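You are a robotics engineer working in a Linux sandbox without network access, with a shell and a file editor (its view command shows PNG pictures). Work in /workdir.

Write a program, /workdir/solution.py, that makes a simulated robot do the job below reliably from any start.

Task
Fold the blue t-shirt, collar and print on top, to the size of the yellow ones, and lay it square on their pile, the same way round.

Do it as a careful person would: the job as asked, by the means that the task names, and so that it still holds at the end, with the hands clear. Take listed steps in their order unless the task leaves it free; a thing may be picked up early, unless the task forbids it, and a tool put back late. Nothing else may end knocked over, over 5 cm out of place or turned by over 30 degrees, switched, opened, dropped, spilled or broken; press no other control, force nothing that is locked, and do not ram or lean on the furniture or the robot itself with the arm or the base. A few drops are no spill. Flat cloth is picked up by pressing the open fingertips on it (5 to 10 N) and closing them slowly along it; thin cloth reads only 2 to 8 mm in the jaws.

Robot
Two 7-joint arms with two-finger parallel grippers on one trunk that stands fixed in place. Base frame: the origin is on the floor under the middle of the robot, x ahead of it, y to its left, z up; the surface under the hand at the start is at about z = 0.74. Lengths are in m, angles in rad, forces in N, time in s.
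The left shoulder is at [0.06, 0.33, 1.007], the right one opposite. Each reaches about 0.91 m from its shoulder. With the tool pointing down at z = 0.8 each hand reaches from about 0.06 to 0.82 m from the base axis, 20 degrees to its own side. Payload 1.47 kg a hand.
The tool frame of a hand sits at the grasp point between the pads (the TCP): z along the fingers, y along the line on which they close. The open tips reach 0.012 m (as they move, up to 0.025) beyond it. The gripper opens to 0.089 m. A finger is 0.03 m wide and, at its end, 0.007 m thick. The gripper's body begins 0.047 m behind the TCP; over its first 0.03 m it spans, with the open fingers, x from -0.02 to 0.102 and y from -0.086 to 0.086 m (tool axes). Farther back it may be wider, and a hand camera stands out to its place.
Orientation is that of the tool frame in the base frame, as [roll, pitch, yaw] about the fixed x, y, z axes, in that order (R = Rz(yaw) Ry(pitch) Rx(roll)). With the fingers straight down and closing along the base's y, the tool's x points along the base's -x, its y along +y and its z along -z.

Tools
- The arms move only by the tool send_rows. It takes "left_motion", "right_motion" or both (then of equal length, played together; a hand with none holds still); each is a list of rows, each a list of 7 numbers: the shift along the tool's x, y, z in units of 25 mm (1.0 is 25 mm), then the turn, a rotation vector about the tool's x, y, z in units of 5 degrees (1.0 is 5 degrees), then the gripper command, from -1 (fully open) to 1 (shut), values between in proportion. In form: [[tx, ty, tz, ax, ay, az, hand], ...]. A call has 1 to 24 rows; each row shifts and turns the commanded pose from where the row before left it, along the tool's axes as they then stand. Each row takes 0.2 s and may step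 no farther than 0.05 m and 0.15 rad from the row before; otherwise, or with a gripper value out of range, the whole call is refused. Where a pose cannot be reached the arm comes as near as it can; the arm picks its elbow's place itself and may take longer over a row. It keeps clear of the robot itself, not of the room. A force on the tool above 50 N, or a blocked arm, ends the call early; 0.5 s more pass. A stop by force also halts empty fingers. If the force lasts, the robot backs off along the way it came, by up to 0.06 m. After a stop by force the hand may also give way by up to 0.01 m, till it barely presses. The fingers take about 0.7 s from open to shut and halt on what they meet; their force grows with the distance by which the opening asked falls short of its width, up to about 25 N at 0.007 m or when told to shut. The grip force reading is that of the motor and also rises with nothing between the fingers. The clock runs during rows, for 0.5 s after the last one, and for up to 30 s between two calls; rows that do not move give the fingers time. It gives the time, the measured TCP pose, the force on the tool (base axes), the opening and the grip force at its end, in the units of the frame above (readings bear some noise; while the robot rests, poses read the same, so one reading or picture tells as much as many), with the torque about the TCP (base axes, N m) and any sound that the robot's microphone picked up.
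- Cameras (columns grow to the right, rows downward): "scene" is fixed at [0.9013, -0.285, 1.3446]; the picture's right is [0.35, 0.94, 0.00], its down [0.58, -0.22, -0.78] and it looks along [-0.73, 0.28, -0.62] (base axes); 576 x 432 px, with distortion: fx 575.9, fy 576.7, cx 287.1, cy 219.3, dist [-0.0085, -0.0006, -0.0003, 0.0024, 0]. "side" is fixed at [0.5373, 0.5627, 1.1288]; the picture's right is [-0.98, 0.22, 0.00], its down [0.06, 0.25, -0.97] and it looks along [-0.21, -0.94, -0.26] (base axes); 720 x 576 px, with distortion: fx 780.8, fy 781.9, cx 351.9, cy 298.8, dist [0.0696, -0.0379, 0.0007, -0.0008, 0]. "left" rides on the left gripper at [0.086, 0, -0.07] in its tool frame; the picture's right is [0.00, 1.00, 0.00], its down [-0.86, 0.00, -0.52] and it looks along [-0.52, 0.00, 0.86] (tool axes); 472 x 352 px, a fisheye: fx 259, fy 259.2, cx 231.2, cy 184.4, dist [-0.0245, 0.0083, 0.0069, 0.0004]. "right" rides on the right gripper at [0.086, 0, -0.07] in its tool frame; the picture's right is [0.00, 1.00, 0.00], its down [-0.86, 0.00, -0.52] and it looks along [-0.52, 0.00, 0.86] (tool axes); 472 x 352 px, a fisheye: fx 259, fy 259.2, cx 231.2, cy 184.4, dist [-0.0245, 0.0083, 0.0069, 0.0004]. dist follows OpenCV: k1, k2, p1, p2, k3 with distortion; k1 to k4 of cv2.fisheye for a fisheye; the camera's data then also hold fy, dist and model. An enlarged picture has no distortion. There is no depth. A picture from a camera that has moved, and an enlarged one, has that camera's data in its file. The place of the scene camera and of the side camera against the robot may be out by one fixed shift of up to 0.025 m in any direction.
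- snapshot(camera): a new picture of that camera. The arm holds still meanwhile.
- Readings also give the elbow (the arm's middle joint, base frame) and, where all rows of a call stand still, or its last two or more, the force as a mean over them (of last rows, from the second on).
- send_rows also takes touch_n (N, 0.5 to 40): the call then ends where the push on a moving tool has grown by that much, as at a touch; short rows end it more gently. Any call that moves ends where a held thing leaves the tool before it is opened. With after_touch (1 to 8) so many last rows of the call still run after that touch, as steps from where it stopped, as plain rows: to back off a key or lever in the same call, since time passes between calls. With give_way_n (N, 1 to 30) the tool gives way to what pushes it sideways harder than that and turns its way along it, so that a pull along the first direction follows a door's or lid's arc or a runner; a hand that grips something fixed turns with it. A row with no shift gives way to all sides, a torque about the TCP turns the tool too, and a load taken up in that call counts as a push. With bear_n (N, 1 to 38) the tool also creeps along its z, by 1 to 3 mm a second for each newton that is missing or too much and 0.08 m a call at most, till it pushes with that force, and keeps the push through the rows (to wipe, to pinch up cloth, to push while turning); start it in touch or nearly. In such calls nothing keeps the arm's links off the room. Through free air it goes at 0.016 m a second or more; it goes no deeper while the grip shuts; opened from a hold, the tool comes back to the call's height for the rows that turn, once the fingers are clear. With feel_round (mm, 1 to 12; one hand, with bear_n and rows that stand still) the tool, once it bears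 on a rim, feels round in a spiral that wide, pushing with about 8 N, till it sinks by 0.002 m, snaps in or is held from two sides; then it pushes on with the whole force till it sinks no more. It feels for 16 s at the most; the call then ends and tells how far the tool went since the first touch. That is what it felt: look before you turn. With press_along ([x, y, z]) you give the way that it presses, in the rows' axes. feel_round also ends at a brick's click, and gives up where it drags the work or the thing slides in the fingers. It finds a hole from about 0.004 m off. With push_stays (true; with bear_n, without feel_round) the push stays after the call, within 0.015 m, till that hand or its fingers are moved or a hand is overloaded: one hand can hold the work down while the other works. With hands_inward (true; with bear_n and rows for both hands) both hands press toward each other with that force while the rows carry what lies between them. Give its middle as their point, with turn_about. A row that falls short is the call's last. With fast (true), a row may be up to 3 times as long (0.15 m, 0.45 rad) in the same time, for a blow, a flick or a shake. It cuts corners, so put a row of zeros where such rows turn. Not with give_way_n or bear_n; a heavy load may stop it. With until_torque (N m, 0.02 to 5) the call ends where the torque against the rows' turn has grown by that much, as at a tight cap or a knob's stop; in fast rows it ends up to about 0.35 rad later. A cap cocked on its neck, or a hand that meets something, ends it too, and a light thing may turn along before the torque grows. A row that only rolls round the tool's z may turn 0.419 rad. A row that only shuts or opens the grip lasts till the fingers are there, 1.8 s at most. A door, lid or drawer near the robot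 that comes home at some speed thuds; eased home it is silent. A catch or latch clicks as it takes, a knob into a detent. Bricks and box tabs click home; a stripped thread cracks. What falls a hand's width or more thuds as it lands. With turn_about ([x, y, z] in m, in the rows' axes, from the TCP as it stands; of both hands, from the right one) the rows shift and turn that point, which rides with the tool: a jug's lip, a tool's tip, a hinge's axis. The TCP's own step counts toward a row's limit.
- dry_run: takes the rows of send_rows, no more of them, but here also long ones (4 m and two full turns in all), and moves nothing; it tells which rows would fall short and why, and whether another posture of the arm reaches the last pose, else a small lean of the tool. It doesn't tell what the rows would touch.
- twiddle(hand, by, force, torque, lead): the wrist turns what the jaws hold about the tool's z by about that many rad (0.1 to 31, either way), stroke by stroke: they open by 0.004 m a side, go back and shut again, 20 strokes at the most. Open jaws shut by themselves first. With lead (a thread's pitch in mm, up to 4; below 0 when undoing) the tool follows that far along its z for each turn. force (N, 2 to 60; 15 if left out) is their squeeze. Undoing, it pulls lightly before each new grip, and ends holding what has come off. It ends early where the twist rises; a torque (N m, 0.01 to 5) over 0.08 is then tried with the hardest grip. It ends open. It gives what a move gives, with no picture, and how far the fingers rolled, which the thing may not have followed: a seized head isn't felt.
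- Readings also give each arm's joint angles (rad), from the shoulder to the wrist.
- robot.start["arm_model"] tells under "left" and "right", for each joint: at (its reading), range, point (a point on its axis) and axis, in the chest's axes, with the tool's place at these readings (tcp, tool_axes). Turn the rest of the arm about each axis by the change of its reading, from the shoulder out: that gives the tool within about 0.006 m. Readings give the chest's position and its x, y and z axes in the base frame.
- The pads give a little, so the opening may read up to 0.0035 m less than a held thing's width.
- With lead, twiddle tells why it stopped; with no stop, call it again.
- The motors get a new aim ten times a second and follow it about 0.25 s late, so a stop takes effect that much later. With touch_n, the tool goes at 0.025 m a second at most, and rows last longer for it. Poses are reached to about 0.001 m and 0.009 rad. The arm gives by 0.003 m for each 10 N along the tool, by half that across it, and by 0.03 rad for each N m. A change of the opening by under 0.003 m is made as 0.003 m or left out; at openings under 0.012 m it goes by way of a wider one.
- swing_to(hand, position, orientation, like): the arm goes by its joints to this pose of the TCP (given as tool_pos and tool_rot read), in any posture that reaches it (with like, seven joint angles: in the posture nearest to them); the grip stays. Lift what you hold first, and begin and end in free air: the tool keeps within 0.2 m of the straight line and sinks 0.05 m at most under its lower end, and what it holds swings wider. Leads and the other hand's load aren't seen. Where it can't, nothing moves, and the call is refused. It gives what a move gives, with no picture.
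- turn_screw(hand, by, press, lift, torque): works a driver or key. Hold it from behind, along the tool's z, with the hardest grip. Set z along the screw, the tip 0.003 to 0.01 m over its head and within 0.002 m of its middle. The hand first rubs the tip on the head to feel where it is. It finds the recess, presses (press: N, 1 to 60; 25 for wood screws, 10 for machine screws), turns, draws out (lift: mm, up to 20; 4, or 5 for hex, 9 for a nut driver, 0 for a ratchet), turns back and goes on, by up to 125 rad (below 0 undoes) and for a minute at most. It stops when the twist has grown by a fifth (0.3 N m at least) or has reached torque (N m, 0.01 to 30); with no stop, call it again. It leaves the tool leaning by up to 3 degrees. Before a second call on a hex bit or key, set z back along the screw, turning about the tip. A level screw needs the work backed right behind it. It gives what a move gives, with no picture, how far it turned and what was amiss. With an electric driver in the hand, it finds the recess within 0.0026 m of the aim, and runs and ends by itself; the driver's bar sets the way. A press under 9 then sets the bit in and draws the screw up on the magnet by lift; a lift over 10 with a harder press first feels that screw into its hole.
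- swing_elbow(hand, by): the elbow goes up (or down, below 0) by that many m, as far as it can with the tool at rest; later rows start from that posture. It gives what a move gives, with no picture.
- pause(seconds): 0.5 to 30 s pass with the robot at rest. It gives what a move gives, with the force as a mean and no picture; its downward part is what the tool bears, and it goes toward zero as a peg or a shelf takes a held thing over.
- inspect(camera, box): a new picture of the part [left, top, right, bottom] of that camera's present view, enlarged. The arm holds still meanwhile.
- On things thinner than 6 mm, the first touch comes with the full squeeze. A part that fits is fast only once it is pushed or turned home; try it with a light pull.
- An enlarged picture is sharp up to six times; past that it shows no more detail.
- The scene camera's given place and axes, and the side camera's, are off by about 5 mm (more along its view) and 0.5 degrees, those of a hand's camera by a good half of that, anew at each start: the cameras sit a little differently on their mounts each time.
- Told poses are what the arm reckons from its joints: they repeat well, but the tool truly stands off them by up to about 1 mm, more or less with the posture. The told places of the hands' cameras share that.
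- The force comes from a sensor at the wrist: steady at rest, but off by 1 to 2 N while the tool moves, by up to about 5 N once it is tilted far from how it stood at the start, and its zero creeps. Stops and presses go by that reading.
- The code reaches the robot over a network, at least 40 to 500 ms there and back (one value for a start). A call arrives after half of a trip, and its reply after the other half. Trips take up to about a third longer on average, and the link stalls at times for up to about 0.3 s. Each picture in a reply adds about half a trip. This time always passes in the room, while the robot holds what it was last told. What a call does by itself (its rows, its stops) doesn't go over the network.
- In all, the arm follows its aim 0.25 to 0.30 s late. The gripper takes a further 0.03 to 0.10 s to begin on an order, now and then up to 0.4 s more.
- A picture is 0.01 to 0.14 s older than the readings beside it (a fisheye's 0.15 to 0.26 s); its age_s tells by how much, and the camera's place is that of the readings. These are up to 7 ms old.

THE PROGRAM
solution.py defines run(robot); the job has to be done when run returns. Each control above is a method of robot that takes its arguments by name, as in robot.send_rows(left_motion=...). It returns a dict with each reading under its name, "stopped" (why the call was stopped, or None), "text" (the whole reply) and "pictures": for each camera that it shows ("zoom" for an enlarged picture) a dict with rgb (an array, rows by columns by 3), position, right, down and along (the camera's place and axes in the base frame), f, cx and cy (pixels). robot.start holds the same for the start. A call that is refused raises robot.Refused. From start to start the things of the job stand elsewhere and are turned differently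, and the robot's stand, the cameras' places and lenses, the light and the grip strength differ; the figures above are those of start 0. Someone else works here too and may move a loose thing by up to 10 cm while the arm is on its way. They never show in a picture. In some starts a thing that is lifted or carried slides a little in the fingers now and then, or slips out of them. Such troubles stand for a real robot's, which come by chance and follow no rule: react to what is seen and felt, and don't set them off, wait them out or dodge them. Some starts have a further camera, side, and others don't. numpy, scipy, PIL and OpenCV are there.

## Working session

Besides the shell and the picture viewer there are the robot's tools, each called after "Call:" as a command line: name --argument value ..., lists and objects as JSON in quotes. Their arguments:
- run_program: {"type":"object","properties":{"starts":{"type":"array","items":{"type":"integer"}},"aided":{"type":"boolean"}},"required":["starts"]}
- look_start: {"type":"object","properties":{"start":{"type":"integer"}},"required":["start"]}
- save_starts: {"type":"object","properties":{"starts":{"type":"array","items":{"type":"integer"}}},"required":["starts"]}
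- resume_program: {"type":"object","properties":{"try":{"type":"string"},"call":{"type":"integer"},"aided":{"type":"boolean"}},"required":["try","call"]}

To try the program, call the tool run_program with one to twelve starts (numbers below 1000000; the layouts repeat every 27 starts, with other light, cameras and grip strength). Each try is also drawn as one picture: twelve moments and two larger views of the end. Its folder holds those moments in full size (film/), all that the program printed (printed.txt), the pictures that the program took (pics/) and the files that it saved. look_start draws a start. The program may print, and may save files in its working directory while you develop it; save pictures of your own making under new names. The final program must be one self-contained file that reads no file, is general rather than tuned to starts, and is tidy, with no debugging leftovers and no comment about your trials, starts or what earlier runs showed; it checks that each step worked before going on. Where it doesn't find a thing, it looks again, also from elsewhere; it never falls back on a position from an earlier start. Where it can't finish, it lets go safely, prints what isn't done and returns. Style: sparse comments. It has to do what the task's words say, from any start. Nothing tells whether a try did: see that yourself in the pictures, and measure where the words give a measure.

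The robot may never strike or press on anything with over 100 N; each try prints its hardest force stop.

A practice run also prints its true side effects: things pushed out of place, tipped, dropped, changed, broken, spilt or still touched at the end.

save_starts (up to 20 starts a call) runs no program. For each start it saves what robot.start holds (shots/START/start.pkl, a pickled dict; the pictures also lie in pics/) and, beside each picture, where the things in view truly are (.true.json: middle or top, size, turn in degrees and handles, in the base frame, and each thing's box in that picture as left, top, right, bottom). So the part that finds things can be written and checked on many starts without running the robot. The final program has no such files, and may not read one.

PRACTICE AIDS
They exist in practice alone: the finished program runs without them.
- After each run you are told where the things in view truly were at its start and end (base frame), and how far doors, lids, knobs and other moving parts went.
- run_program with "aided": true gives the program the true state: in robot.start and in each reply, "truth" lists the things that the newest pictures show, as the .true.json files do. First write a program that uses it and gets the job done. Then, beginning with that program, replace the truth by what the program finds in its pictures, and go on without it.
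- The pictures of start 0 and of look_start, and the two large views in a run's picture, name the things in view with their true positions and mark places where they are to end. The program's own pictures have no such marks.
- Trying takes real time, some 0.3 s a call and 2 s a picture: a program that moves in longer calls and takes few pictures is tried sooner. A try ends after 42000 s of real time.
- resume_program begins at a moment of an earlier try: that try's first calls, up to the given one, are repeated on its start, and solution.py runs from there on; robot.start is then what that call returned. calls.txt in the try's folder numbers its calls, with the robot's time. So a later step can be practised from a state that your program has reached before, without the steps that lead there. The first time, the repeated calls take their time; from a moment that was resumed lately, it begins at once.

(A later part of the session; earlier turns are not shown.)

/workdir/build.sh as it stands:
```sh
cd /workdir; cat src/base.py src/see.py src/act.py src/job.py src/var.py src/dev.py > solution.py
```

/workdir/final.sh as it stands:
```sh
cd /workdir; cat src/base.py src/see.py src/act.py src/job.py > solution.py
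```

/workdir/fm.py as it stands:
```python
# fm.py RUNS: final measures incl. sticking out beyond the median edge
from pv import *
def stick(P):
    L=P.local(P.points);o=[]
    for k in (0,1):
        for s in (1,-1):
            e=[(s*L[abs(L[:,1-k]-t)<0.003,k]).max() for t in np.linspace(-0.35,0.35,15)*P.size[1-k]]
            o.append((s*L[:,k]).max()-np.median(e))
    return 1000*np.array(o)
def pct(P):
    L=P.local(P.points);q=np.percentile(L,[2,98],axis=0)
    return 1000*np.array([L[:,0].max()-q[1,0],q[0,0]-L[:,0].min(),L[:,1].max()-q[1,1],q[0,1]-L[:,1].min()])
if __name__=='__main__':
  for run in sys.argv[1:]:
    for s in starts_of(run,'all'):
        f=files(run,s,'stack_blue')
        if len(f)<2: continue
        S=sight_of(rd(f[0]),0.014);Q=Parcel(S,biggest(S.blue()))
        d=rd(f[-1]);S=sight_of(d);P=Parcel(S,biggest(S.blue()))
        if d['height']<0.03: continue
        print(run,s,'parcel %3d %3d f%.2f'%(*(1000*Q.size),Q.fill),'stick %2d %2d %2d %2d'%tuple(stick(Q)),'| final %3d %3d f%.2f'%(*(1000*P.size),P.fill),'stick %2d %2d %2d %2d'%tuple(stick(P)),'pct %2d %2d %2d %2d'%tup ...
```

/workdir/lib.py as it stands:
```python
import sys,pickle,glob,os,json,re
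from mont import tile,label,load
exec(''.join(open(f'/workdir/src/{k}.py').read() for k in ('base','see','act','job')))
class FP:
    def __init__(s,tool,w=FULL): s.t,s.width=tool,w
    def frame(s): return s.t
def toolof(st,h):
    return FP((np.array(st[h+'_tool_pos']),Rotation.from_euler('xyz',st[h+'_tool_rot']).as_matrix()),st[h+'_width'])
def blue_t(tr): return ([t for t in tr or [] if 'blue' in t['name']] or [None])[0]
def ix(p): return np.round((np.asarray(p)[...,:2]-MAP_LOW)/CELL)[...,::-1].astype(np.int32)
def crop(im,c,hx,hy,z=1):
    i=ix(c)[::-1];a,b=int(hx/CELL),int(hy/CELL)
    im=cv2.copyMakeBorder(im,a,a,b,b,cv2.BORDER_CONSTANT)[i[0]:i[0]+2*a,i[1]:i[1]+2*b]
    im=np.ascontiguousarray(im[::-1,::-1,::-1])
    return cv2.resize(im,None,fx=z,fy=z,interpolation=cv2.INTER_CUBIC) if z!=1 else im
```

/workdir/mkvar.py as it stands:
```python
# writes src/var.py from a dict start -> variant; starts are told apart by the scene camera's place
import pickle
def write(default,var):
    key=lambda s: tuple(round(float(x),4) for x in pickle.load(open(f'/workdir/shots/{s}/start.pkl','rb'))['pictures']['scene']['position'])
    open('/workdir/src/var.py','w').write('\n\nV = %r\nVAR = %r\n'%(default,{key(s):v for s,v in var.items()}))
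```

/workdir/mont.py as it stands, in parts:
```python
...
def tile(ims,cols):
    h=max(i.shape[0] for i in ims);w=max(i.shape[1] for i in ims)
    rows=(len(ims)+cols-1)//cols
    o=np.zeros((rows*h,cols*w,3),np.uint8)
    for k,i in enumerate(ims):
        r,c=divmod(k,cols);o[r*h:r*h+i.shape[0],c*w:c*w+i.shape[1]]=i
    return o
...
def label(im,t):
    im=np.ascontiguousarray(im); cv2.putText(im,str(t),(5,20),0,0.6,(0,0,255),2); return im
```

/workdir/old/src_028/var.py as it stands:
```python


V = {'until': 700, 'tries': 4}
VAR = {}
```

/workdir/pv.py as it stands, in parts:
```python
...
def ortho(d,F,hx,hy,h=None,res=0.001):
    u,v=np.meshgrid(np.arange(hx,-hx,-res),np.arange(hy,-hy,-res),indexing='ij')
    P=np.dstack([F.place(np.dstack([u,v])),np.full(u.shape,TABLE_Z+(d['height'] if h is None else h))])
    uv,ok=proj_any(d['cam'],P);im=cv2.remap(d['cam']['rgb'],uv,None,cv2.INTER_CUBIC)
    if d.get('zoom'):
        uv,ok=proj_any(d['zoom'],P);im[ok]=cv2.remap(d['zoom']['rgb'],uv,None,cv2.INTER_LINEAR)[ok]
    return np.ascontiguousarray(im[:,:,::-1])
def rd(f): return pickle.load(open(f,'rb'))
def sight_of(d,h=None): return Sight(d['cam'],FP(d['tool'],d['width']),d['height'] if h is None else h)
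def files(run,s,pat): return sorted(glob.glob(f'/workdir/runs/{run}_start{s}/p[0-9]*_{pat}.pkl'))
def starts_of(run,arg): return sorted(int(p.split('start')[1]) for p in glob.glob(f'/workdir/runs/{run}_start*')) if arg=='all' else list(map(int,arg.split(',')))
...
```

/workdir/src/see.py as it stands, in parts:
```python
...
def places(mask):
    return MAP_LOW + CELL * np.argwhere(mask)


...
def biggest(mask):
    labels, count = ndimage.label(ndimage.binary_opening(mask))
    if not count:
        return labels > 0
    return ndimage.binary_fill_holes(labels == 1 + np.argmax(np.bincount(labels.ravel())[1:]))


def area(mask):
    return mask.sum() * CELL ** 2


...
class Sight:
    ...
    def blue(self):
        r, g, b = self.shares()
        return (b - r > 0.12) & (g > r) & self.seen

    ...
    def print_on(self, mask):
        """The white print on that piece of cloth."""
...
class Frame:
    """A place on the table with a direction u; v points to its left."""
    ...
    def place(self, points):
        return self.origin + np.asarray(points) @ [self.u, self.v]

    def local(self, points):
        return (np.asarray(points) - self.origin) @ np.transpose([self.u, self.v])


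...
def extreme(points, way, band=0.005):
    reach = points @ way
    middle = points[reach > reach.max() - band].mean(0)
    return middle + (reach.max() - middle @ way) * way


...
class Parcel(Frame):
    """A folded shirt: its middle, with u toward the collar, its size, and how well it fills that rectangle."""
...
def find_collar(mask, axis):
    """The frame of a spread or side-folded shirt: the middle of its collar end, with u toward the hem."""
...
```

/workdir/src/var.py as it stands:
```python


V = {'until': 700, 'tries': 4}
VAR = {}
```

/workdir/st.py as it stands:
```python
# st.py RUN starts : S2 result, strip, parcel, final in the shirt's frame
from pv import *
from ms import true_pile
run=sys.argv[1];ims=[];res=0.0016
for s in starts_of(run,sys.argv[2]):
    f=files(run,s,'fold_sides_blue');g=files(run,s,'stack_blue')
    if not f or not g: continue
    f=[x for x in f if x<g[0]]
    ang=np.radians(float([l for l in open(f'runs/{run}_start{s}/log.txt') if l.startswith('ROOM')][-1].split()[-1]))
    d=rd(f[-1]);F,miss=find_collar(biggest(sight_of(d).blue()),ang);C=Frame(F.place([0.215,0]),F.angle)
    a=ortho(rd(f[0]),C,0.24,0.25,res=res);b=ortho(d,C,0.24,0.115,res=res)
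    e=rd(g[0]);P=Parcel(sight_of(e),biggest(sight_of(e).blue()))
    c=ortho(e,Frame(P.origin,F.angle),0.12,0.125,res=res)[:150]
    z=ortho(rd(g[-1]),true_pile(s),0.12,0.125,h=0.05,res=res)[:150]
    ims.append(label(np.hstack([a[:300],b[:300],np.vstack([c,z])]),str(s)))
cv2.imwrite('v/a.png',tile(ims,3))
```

View /workdir/v/a.png

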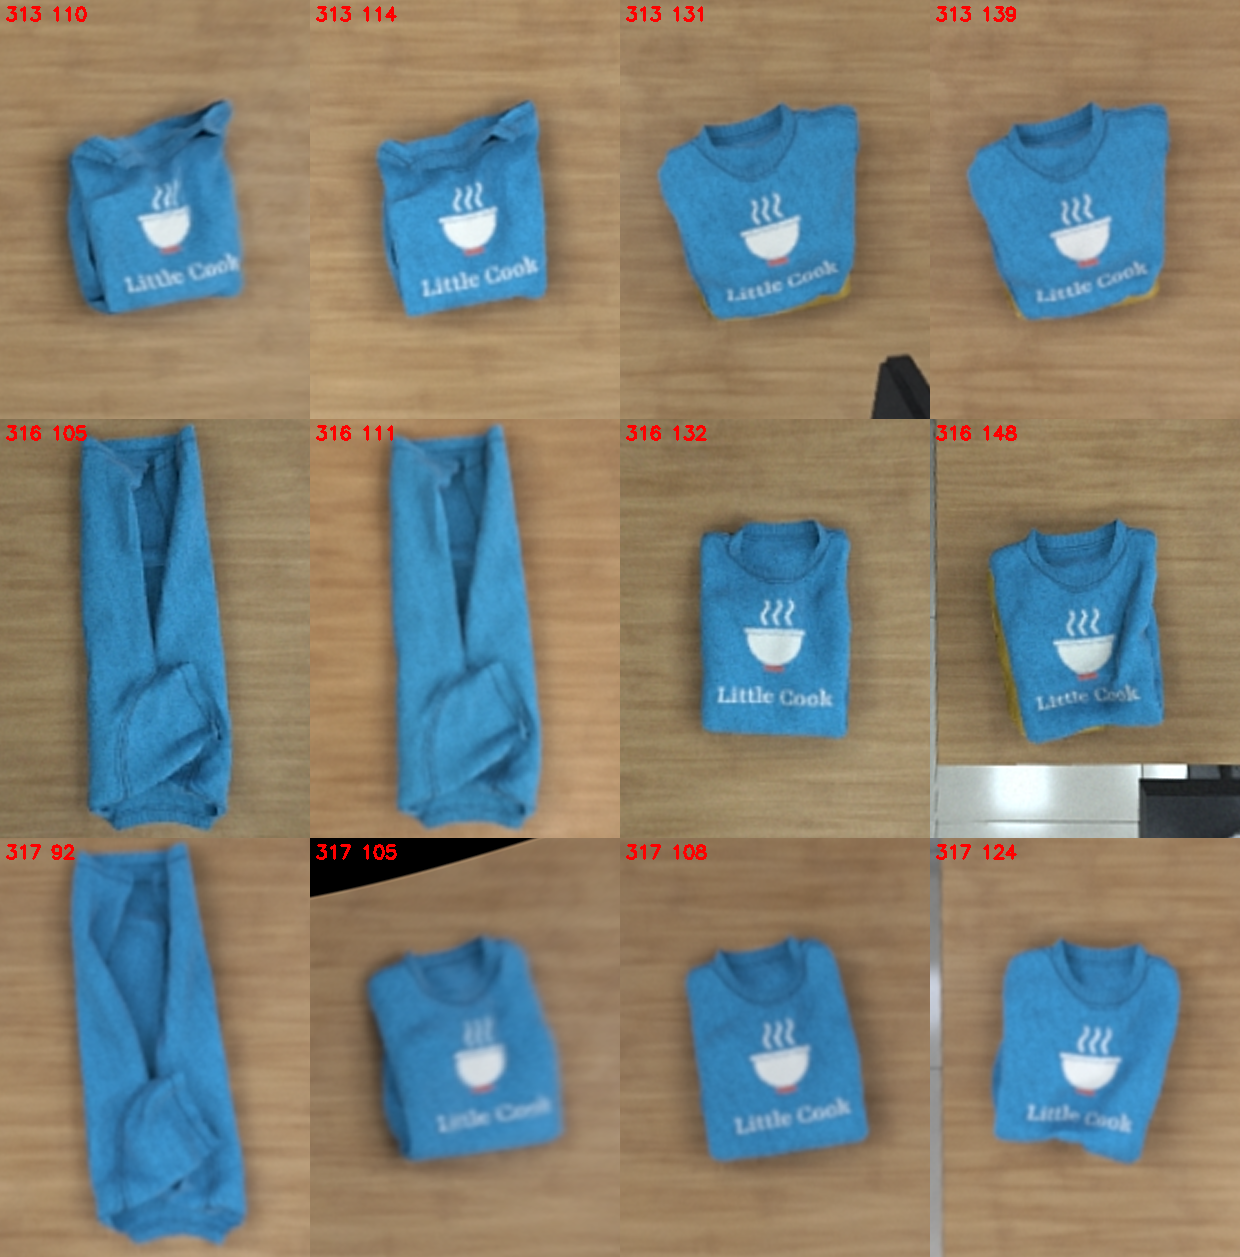

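View /workdir/runs/028_start316/film.png

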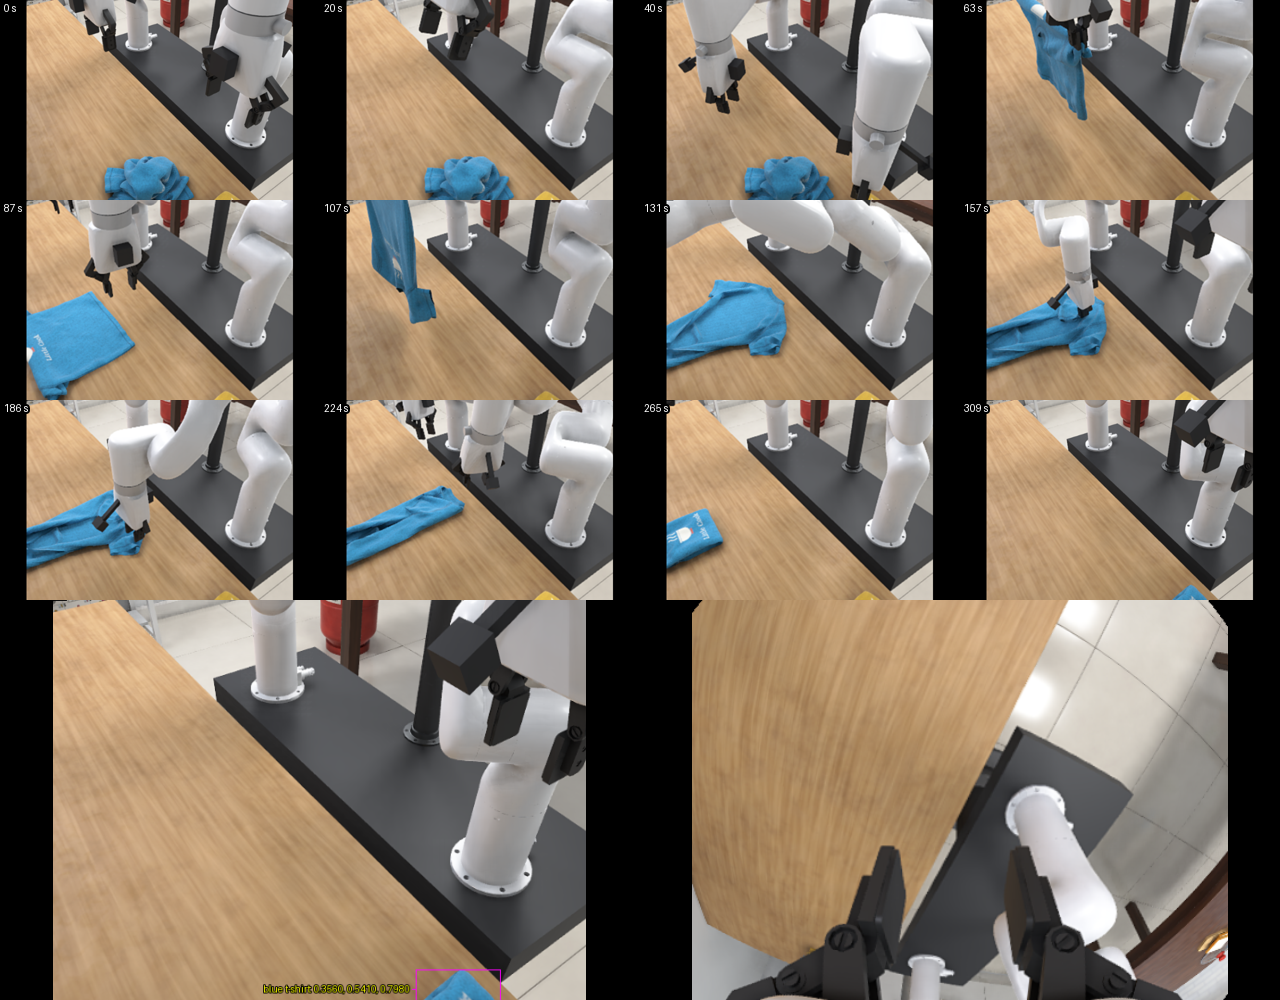

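```bash
cd /workdir; for r in 015 017 019 020 021; do echo $r; for d in runs/${r}_start*; do grep -h "^VAR" $d/log.txt 2>/dev/null| grep -o "'hem': [0-9.]*\|'line': [0-9.]*" | tr '\n' ' '; echo; done | sort | uniq -c; done
```

```text
015
      6 'hem': 0.012 'line': 0.024 
      6 'hem': 0.025 'line': 0.019 
017
     12 'hem': 0.025 'line': 0.0135 
019
     12 'hem': 0.025 'line': 0.015 
020
      1 
021
     12 'hem': 0.025 'line': 0.0135 
```

Call:
save_starts --starts '[228,229,230,231,232,233,234,235,236,237,238,239]'

```text
shots/228: start.pkl, pics/000_scene.true.json, pics/000_right.true.json, pics/000_left.true.json, pics/000_side.true.json
shots/229: start.pkl, pics/000_scene.true.json, pics/000_right.true.json, pics/000_left.true.json, pics/000_side.true.json
shots/230: start.pkl, pics/000_scene.true.json, pics/000_right.true.json, pics/000_left.true.json, pics/000_side.true.json
shots/231: start.pkl, pics/000_scene.true.json, pics/000_right.true.json, pics/000_left.true.json, pics/000_side.true.json
shots/232: start.pkl, pics/000_scene.true.json, pics/000_right.true.json, pics/000_left.true.json, pics/000_side.true.json
shots/233: start.pkl, pics/000_scene.true.json, pics/000_right.true.json, pics/000_left.true.json, pics/000_side.true.json
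shots/234: start.pkl, pics/000_scene.true.json, pics/000_right.true.json, pics/000_left.true.json, pics/000_side.true.json
shots/235: start.pkl, pics/000_scene.true.json, pics/000_right.true.json, pics/000_left.true.json, pics/000_side.true.json
shots/236: start.pkl, pics/000_scene.true.json, pics/000_right.true.json, pics/000_left.true.json, pics/000_side.true.json
shots/237: start.pkl, pics/000_scene.true.json, pics/000_right.true.json, pics/000_left.true.json, pics/000_side.true.json
shots/238: start.pkl, pics/000_scene.true.json, pics/000_right.true.json, pics/000_left.true.json, pics/000_side.true.json
shots/239: start.pkl, pics/000_scene.true.json, pics/000_right.true.json, pics/000_left.true.json, pics/000_side.true.json
```

```bash
cd /workdir && grep -n "s \* 0.025" src/job.py && diff <(cat src/base.py src/see.py src/act.py src/job.py) old/final_028.py && echo same
```

```text
239:            inward_arc = arc(arms.pose(h).tip[:2], room.place([0, s * 0.025]), 0.045, 0.008)
same
```

```bash
cd /workdir && sed -i "s/room.place(\[0, s \* 0.025\])/room.place([0, s * V['hem']])/" src/job.py && python3 - <<'E'
import mkvar
mkvar.write({'hem':0.04,'until':330,'tries':1},{s:{'hem':0.058} for s in range(229,240,2)})
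E
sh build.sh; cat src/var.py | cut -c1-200
```

```text
V = {'hem': 0.04, 'until': 330, 'tries': 1}
VAR = {(0.776, 0.1377, 1.4652): {'hem': 0.058}, (0.0355, -0.737, 1.2905): {'hem': 0.058}, (0.8067, -0.3971, 1.3438): {'hem': 0.058}, (0.7729, 0.6196, 1.3628): {'hem': 0.058}, (0.8282, -0.0067, 1.4038)
```

Call:
run_program --starts '[228,229,230,231,232,233,234,235,236,237,238,239]' --aided true

```text
start 228: the program ran to its end; ended at 285 s after 119 calls; force stops 0; side effects: none; picture: runs/030_start228/film.png
truly, at the start (base frame, m): blue t-shirt middle [0.527, -0.113, 0.772], its own corners (two of the hem, then the upper outer ends) [[0.45, -0.094, 0.741], [0.521, -0.107, 0.741], [0.545, -0.222, 0.741], [0.497, -0.023, 0.741]], the middle of its top edge [0.6, -0.159, 0.745], 21% lying open; folded yellow t-shirt middle [0.453, 0.194, 0.771], turned -111.0 degrees; folded yellow t-shirt middle [0.463, 0.197, 0.75], turned -113.0 degrees
truly, at the end (base frame, m): blue t-shirt middle [0.444, 0.199, 0.797], its own corners (two of the hem, then the upper outer ends) [[0.515, 0.212, 0.787], [0.478, 0.151, 0.787], [0.505, 0.23, 0.804], [0.478, 0.148, 0.796]], the middle of its top edge [0.559, 0.16, 0.783], 26% lying open
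The blue t-shirt lies folded on the pile.

start 229: the program ran to its end; ended at 275 s after 117 calls; force stops 0; side effects: none; picture: runs/030_start229/film.png
truly, at the start (base frame, m): blue t-shirt middle [0.573, -0.076, 0.772], its own corners (two of the hem, then the upper outer ends) [[0.496, -0.096, 0.741], [0.566, -0.074, 0.741], [0.641, -0.163, 0.741], [0.504, -0.012, 0.741]], the middle of its top edge [0.66, -0.081, 0.745], 20% lying open; folded yellow t-shirt middle [0.509, 0.165, 0.771], turned -88.0 degrees; folded yellow t-shirt middle [0.519, 0.17, 0.75], turned -90.0 degrees
truly, at the end (base frame, m): blue t-shirt middle [0.502, 0.162, 0.798], its own corners (two of the hem, then the upper outer ends) [[0.552, 0.169, 0.792], [0.564, 0.115, 0.786], [0.54, 0.221, 0.812], [0.49, 0.187, 0.791]], the middle of its top edge [0.615, 0.173, 0.783], 24% lying open
The blue t-shirt lies folded on the pile.

start 230: the program ran to its end; ended at 245 s after 126 calls; force stops 0; side effects: none; picture: runs/030_start230/film.png
truly, at the start (base frame, m): blue t-shirt middle [0.494, -0.03, 0.772], its own corners (two of the hem, then the upper outer ends) [[0.421, -0.061, 0.741], [0.486, -0.029, 0.741], [0.573, -0.106, 0.741], [0.416, 0.024, 0.741]], the middle of its top edge [0.58, -0.023, 0.745], 21% lying open; folded yellow t-shirt middle [0.494, 0.244, 0.771], turned -74.0 degrees; folded yellow t-shirt middle [0.503, 0.256, 0.75], turned -76.0 degrees
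truly, at the end (base frame, m): blue t-shirt middle [0.494, 0.238, 0.798], its own corners (two of the hem, then the upper outer ends) [[0.546, 0.261, 0.787], [0.55, 0.196, 0.789], [0.552, 0.238, 0.788], [0.487, 0.277, 0.792]], the middle of its top edge [0.605, 0.256, 0.783], 25% lying open
The blue t-shirt lies folded on the pile.

start 231: the program ran to its end; ended at 279 s after 117 calls; force stops 0; side effects: none; picture: runs/030_start231/film.png
truly, at the start (base frame, m): blue t-shirt middle [0.542, -0.26, 0.772], its own corners (two of the hem, then the upper outer ends) [[0.464, -0.242, 0.741], [0.536, -0.255, 0.741], [0.561, -0.368, 0.741], [0.51, -0.171, 0.741]], the middle of its top edge [0.616, -0.305, 0.745], 21% lying open; folded yellow t-shirt middle [0.423, -0.033, 0.771], turned -79.0 degrees; folded yellow t-shirt middle [0.434, -0.021, 0.75], turned -81.0 degrees
truly, at the end (base frame, m): blue t-shirt middle [0.408, -0.017, 0.796], its own corners (two of the hem, then the upper outer ends) [[0.453, -0.005, 0.793], [0.412, -0.103, 0.787], [0.472, 0.01, 0.79], [0.471, -0.028, 0.793]], the middle of its top edge [0.527, 0.012, 0.783], 29% lying open
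Attempt 1 failed: the shirt is not folded square to the size of the others.
          ^^^^^^^^^^^^^^^^^^^^^^^^^^^^
RuntimeError: enough

start 232: the program ran to its end; ended at 280 s after 118 calls; force stops 0; side effects: none; picture: runs/030_start232/film.png
truly, at the start (base frame, m): blue t-shirt middle [0.556, -0.053, 0.772], its own corners (two of the hem, then the upper outer ends) [[0.485, -0.089, 0.741], [0.548, -0.052, 0.741], [0.641, -0.123, 0.741], [0.474, -0.005, 0.741]], the middle of its top edge [0.642, -0.04, 0.745], 21% lying open; folded yellow t-shirt middle [0.568, 0.178, 0.771], turned -80.0 degrees; folded yellow t-shirt middle [0.579, 0.19, 0.75], turned -82.0 degrees
truly, at the end (base frame, m): blue t-shirt middle [0.559, 0.172, 0.798], its own corners (two of the hem, then the upper outer ends) [[0.605, 0.202, 0.785], [0.598, 0.136, 0.788], [0.596, 0.234, 0.807], [0.617, 0.146, 0.8]], the middle of its top edge [0.676, 0.189, 0.783], 25% lying open
The blue t-shirt lies folded on the pile.

start 233: the program ran to its end; ended at 277 s after 120 calls; force stops 0; side effects: none; picture: runs/030_start233/film.png
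truly, at the start (base frame, m): blue t-shirt middle [0.538, -0.051, 0.772], its own corners (two of the hem, then the upper outer ends) [[0.462, -0.028, 0.741], [0.533, -0.045, 0.741], [0.551, -0.161, 0.741], [0.513, 0.04, 0.741]], the middle of its top edge [0.609, -0.101, 0.745], 20% lying open; folded yellow t-shirt middle [0.518, 0.192, 0.771], turned -69.0 degrees; folded yellow t-shirt middle [0.527, 0.201, 0.75], turned -72.0 degrees
truly, at the end (base frame, m): blue t-shirt middle [0.509, 0.186, 0.797], its own corners (two of the hem, then the upper outer ends) [[0.565, 0.251, 0.791], [0.573, 0.181, 0.788], [0.529, 0.243, 0.81], [0.491, 0.187, 0.793]], the middle of its top edge [0.619, 0.226, 0.783], 26% lying open
The blue t-shirt lies folded on the pile.

start 234: the program ran to its end; ended at 256 s after 119 calls; force stops 0; side effects: none; picture: runs/030_start234/film.png
truly, at the start (base frame, m): blue t-shirt middle [0.501, -0.103, 0.772], its own corners (two of the hem, then the upper outer ends) [[0.422, -0.111, 0.741], [0.494, -0.1, 0.741], [0.554, -0.2, 0.741], [0.443, -0.028, 0.741]], the middle of its top edge [0.585, -0.123, 0.745], 21% lying open; folded yellow t-shirt middle [0.527, 0.181, 0.771], turned -104.0 degrees; folded yellow t-shirt middle [0.536, 0.18, 0.75], turned -106.0 degrees
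truly, at the end (base frame, m): blue t-shirt middle [0.523, 0.183, 0.796], its own corners (two of the hem, then the upper outer ends) [[0.598, 0.203, 0.784], [0.564, 0.145, 0.794], [0.589, 0.214, 0.799], [0.545, 0.13, 0.807]], the middle of its top edge [0.638, 0.153, 0.784], 27% lying open
The blue t-shirt lies folded on the pile.

start 235: the program ran to its end; ended at 277 s after 126 calls; force stops 0; side effects: none; picture: runs/030_start235/film.png
truly, at the start (base frame, m): blue t-shirt middle [0.42, 0.319, 0.772], its own corners (two of the hem, then the upper outer ends) [[0.342, 0.304, 0.741], [0.412, 0.321, 0.741], [0.482, 0.228, 0.741], [0.355, 0.388, 0.741]], the middle of its top edge [0.506, 0.308, 0.745], 20% lying open; folded yellow t-shirt middle [0.36, 0.548, 0.771], turned -81.0 degrees; folded yellow t-shirt middle [0.371, 0.559, 0.75], turned -84.0 degrees
truly, at the end (base frame, m): blue t-shirt middle [0.357, 0.546, 0.798], its own corners (two of the hem, then the upper outer ends) [[0.432, 0.589, 0.786], [0.398, 0.511, 0.786], [0.401, 0.607, 0.806], [0.4, 0.537, 0.794]], the middle of its top edge [0.475, 0.547, 0.783], 24% lying open; folded yellow t-shirt middle [0.36, 0.548, 0.771], turned -81.0 degrees; folded yellow t-shirt middle [0.371, 0.559, 0.75], turned -84.0 degrees
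The blue t-shirt lies folded on the pile.

start 236: the program ran to its end; ended at 301 s after 145 calls; force stops 0; side effects: none; picture: runs/030_start236/film.png
truly, at the start (base frame, m): blue t-shirt middle [0.644, 0.162, 0.772], its own corners (two of the hem, then the upper outer ends) [[0.566, 0.177, 0.741], [0.638, 0.167, 0.741], [0.669, 0.055, 0.741], [0.609, 0.25, 0.741]], the middle of its top edge [0.72, 0.12, 0.745], 21% lying open; folded yellow t-shirt middle [0.632, 0.395, 0.771], turned -100.0 degrees; folded yellow t-shirt middle [0.641, 0.392, 0.75], turned -102.0 degrees
truly, at the end (base frame, m): blue t-shirt middle [0.626, 0.384, 0.798], its own corners (two of the hem, then the upper outer ends) [[0.707, 0.401, 0.783], [0.653, 0.355, 0.792], [0.696, 0.407, 0.806], [0.671, 0.369, 0.788]], the middle of its top edge [0.743, 0.341, 0.77], 27% lying open
The blue t-shirt lies folded on the pile.

start 237: the program ran to its end; ended at 274 s after 123 calls; force stops 0; side effects: none; picture: runs/030_start237/film.png
truly, at the start (base frame, m): blue t-shirt middle [0.528, 0.14, 0.772], its own corners (two of the hem, then the upper outer ends) [[0.452, 0.117, 0.741], [0.52, 0.142, 0.741], [0.599, 0.055, 0.741], [0.457, 0.202, 0.741]], the middle of its top edge [0.615, 0.137, 0.745], 21% lying open; folded yellow t-shirt middle [0.56, 0.383, 0.771], turned -101.0 degrees; folded yellow t-shirt middle [0.57, 0.381, 0.75], turned -103.0 degrees
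truly, at the end (base frame, m): blue t-shirt middle [0.553, 0.387, 0.796], its own corners (two of the hem, then the upper outer ends) [[0.619, 0.417, 0.783], [0.588, 0.335, 0.789], [0.618, 0.413, 0.8], [0.581, 0.412, 0.798]], the middle of its top edge [0.675, 0.371, 0.783], 30% lying open
The blue t-shirt lies folded on the pile.

start 238: the program ran to its end; ended at 246 s after 118 calls; force stops 0; side effects: none; picture: runs/030_start238/film.png
truly, at the start (base frame, m): blue t-shirt middle [0.437, 0.064, 0.772], its own corners (two of the hem, then the upper outer ends) [[0.359, 0.047, 0.741], [0.429, 0.066, 0.741], [0.5, -0.027, 0.741], [0.371, 0.132, 0.741]], the middle of its top edge [0.523, 0.054, 0.745], 21% lying open; folded yellow t-shirt middle [0.548, 0.327, 0.771], turned -86.0 degrees; folded yellow t-shirt middle [0.56, 0.333, 0.75], turned -89.0 degrees
truly, at the end (base frame, m): blue t-shirt middle [0.542, 0.323, 0.796], its own corners (two of the hem, then the upper outer ends) [[0.609, 0.357, 0.792], [0.606, 0.298, 0.793], [0.569, 0.356, 0.81], [0.575, 0.3, 0.791]], the middle of its top edge [0.654, 0.326, 0.783], 26% lying open
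The blue t-shirt lies folded on the pile.

start 239: the program ran to its end; ended at 272 s after 120 calls; force stops 0; side effects: none; picture: runs/030_start239/film.png
truly, at the start (base frame, m): blue t-shirt middle [0.533, 0.027, 0.772], its own corners (two of the hem, then the upper outer ends) [[0.462, -0.007, 0.741], [0.526, 0.028, 0.741], [0.616, -0.045, 0.741], [0.453, 0.077, 0.741]], the middle of its top edge [0.619, 0.038, 0.745], 21% lying open; folded yellow t-shirt middle [0.496, 0.275, 0.771], turned -64.0 degrees; folded yellow t-shirt middle [0.503, 0.28, 0.75], turned -66.0 degrees
truly, at the end (base frame, m): blue t-shirt middle [0.487, 0.265, 0.798], its own corners (two of the hem, then the upper outer ends) [[0.528, 0.329, 0.786], [0.564, 0.189, 0.743], [0.521, 0.267, 0.814], [0.527, 0.258, 0.794]], the middle of its top edge [0.593, 0.307, 0.783], 27% lying open
Attempt 1 failed: the shirt is not folded square to the size of the others.
          ^^^^^^^^^^^^^^^^^^^^^^^^^^^^
RuntimeError: enough
```

```bash
cd /workdir; python3 ms.py 030; python3 pv.py 030 all stack_blue -1 0.15 0.14 6
```

```text
   228(12) strip 143 153 151 145 141 123 | parcel 235x168 f0.90 155 164 158 | final 229x183 f0.89 a  0 179 179 161 out far  3 near -2 left -2 right -3
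   229(13) strip 145 159 150 148 143 132 | parcel 223x169 f0.92 157 168 161 | final 220x172 f0.92 a  0 170 170 162 out far  4 near-12 left-11 right -4
   230(14) strip 137 154 139 131 154 111 | parcel 228x180 f0.87 157 179 160 | final 220x193 f0.85 a -3 173 192 147 out far  2 near -9 left-11 right 16
   231(15) strip 155 155 140 141 165  80 | parcel 232x194 f0.83 163 176 177 | final 238x214 f0.81 a  4 184 193 187 out far  9 near  1 left 19 right 11
   232(16) strip 149 151 147 142 133 121 | parcel 231x162 f0.93 156 159 154 | final 230x183 f0.87 a  3 180 174 159 out far 10 near -5 left -3 right  0
   233(17) strip 141 150 152 150 149 140 | parcel 233x167 f0.91 161 165 167 | final 232x182 f0.89 a -1 177 182 167 out far  3 near -1 left -5 right  1
   234(18) strip 132 152 145 146 139 121 | parcel 233x184 f0.83 145 176 164 | final 225x191 f0.87 a  0 183 191 161 out far  6 near -9 left  0 right  1
   235(19) strip 145 150 149 147 145 130 | parcel 223x157 f0.91 153 155 153 | final 222x184 f0.86 a -3 184 172 150 out far  2 near -5 left -3 right -1
   236(20) strip 148 158 154 154 152 150 | parcel 240x189 f0.87 157 183 174 | final 230x190 f0.90 a -6 187 185 169 out far 13 near -4 left-15 right 17
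   237(21) strip 154 161 161 162 170 173 | parcel 239x192 f0.88 158 190 176 | final 239x207 f0.89 a  5 200 206 182 out far  8 near  4 left 14 right  9
   238(22) strip 147 154 154 154 146 130 | parcel 221x178 f0.90 160 172 168 | final 217x185 f0.91 a -4 179 183 169 out far  1 near -7 left -3 right  2
   239(23) strip 135 150 136 144 171  72 | parcel 219x187 f0.86 146 185 173 | final 220x204 f0.84 a  0 171 203 170 out far -9 near  0 left -4 right 20
```

View /workdir/v/a.png

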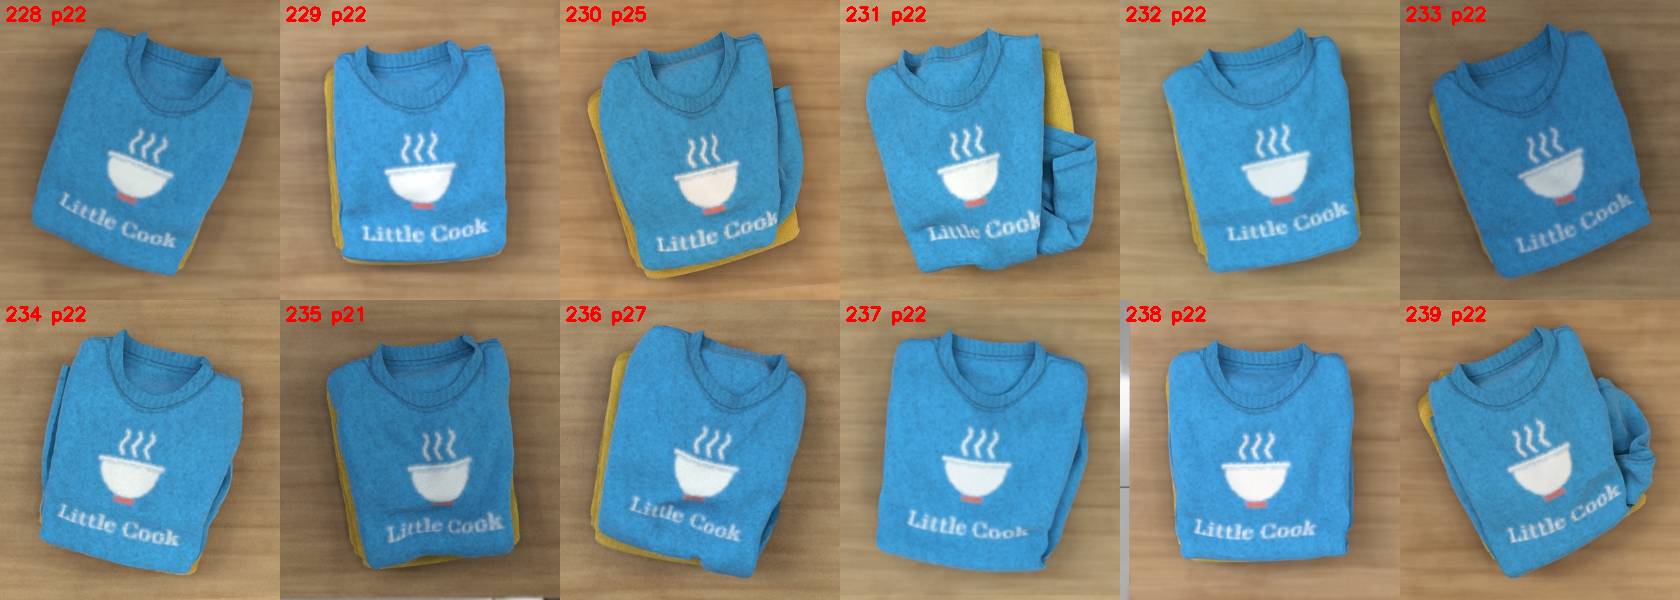

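```bash
cd /workdir && cp old/src_028/job.py src/job.py && sh final.sh && cmp solution.py old/final_028.py; python3 fm.py 030; python3 st.py 030 230,231,239,234
```

```text
030 228 parcel 235 170 f0.90 stick  4  0  5  2 | final 226 179 f0.89 stick  5  2  1  3 pct 10  7  5  7
030 229 parcel 224 170 f0.91 stick  3  0  4  1 | final 219 170 f0.92 stick  6  1  2  1 pct 10  6  5  4
030 230 parcel 229 181 f0.88 stick  5  1  6  1 | final 220 193 f0.85 stick  6  2  3  3 pct 10  7  8  8
030 231 parcel 233 195 f0.83 stick  5  1  1 21 | final 233 211 f0.82 stick  6  1  1 25 pct 11  8  6 17
030 232 parcel 232 162 f0.93 stick  2  1  1  2 | final 226 179 f0.87 stick  8  1  2  6 pct 12  7  5  9
030 233 parcel 233 168 f0.91 stick 10  0  1  1 | final 228 180 f0.89 stick  9  1  1  1 pct 14  6  5  6
030 234 parcel 233 185 f0.84 stick  2  1  8  8 | final 228 192 f0.86 stick  8  2  3  2 pct 14  7  8  8
030 235 parcel 223 158 f0.90 stick 12  2  1  1 | final 222 181 f0.86 stick  4  1  8  4 pct  9  7 11  7
030 236 parcel 242 189 f0.87 stick  4  1  4  5 | final 226 187 f0.90 stick  4  2  4  1 pct  9  7  8  5
030 237 parcel 241 192 f0.88 stick  4  1  5  3 | final 233 204 f0.89 stick  4  2  2  7 pct 10  7  5 11
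030 238 parcel 221 178 f0.91 stick  4  2  4  4 | final 217 185 f0.91 stick  8  2  2  2 pct 12  6  6  6
030 239 parcel 219 187 f0.87 stick  4  2  2  2 | final 217 202 f0.84 stick  5  1  2 11 pct  9  7  7 13
```

View /workdir/v/a.png

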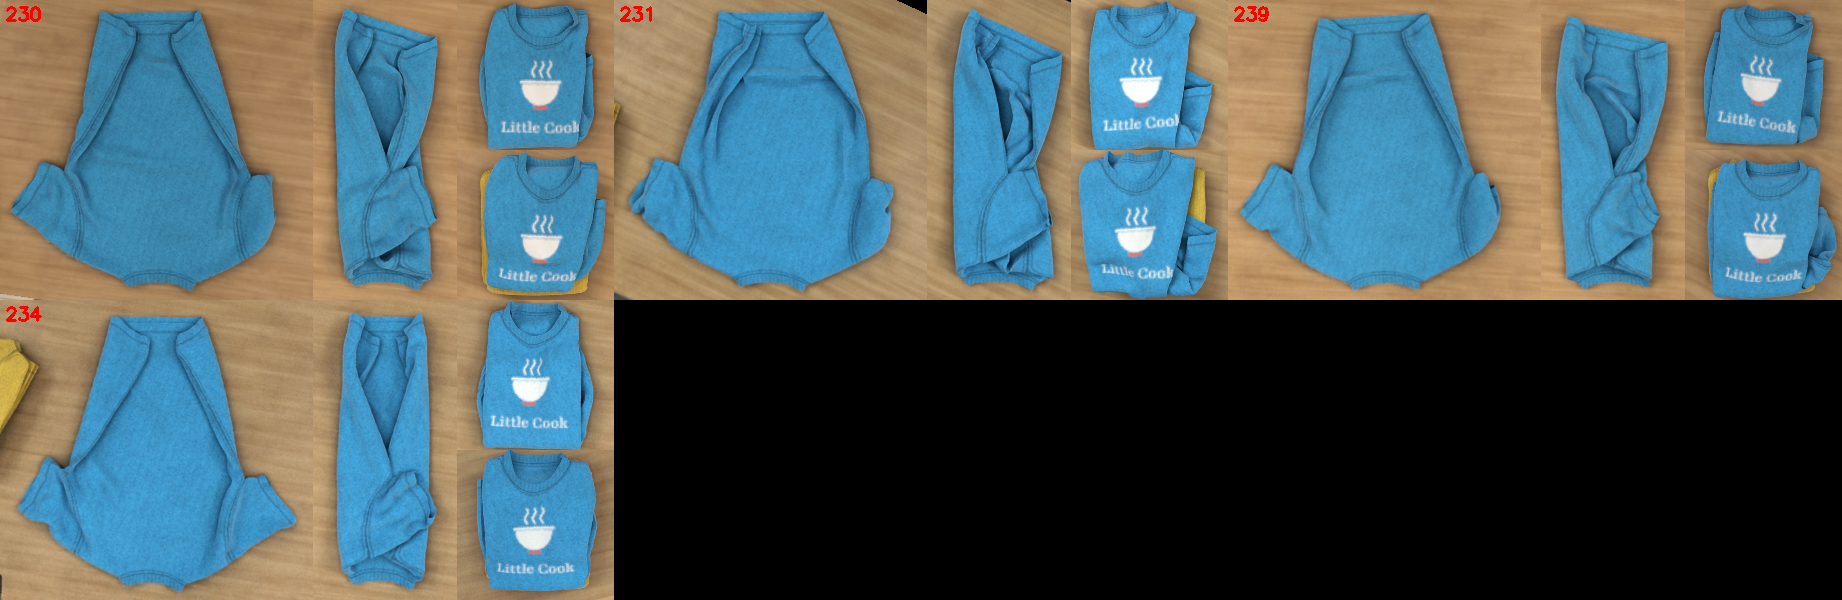

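```bash
cd /workdir && cat > t23.py <<'E'
# flaps of the first fold_sides picture, and pictures of the short ones before/after
from pv import *
ims=[];rows=[]
for run in ('017','019','021','023','025','026','027','030'):
  for s in starts_of(run,'all'):
    fs=files(run,s,'fold_sides_blue')
    if len(fs)<3: continue
    log=open(f'runs/{run}_start{s}/log.txt').read()
    ang=np.radians(float(re.findall(r'ROOM .*\] (\S+)',log)[1]))
    S=sight_of(rd(fs[0]));m=biggest(S.blue());F,miss=find_collar(m,ang);L=F.local(places(m))
    if area(S.print_on(m))>0.0004 or miss>0.004: continue
    top=L[L[:,0]<0.25];r,l=(extreme(top,np.array([0.,k])) for k in (-1,1))
    st=files(run,s,'stack_blue');o=''
    if len(st)>1 and rd(st[1])['height']>0.03:
        S2=sight_of(rd(st[1]));P=Parcel(S2,biggest(S2.blue()));o='%d %d %.2f'%(*(1000*P.size),P.fill)
    rows.append((min(-r[1],l[1]),run,s,r,l,o,fs,F,st))
rows.sort(key=lambda r:r[0])
print(len(rows))
for w,run,s,r,l,o,fs,F,st in rows[:22]:
    print(run,s,'R',(1000*r).round(),'L',(1000*l).round(),o)
for w,run,s,r,l,o,fs,F,st in [r for r in rows if r[0]<0.18][:12]:
    G=Frame(F.place([0.22,0]),F.angle)
    ims.append(label(np.hstack([ortho(rd(f),G,0.25,hy,res=0.0017) for f,hy in zip(fs,(0.24,0.22,0.12))]),'%s %d %s'%(run,s,o)))
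cv2.imwrite('v/a.png',tile(ims,3))
E
python3 t23.py
```

```text
87
021 187 R [  90. -167.] L [140. 216.] 231 216 0.87
027 225 R [ 103. -169.] L [143. 224.] 228 184 0.90
026 202 R [ 142. -179.] L [138. 222.] 223 197 0.85
025 191 R [  83. -181.] L [125. 223.] 227 205 0.89
021 170 R [  85. -183.] L [146. 217.] 235 194 0.88
023 175 R [ 106. -184.] L [136. 221.] 215 173 0.89
030 238 R [  99. -185.] L [147. 218.] 217 185 0.91
023 176 R [ 117. -186.] L [135. 224.] 218 192 0.85
030 230 R [ 122. -187.] L [132. 231.] 
025 204 R [ 151. -188.] L [145. 221.] 233 203 0.84
030 239 R [ 120. -188.] L [129. 223.] 217 202 0.84
019 160 R [ 149. -188.] L [141. 221.] 232 204 0.87
030 231 R [ 141. -190.] L [132. 229.] 233 211 0.82
027 221 R [ 142. -196.] L [142. 222.] 224 202 0.87
021 181 R [ 147. -216.] L [145. 202.] 
021 167 R [ 102. -202.] L [119. 237.] 217 213 0.88
025 198 R [ 148. -210.] L [138. 205.] 213 200 0.80
017 128 R [ 135. -225.] L [132. 205.] 224 191 0.89
019 140 R [ 125. -234.] L [122. 206.] 220 199 0.89
017 129 R [ 135. -225.] L [135. 206.] 220 169 0.91
026 210 R [ 139. -226.] L [155. 206.] 215 186 0.88
026 203 R [ 145. -206.] L [129. 218.] 221 204 0.88
```

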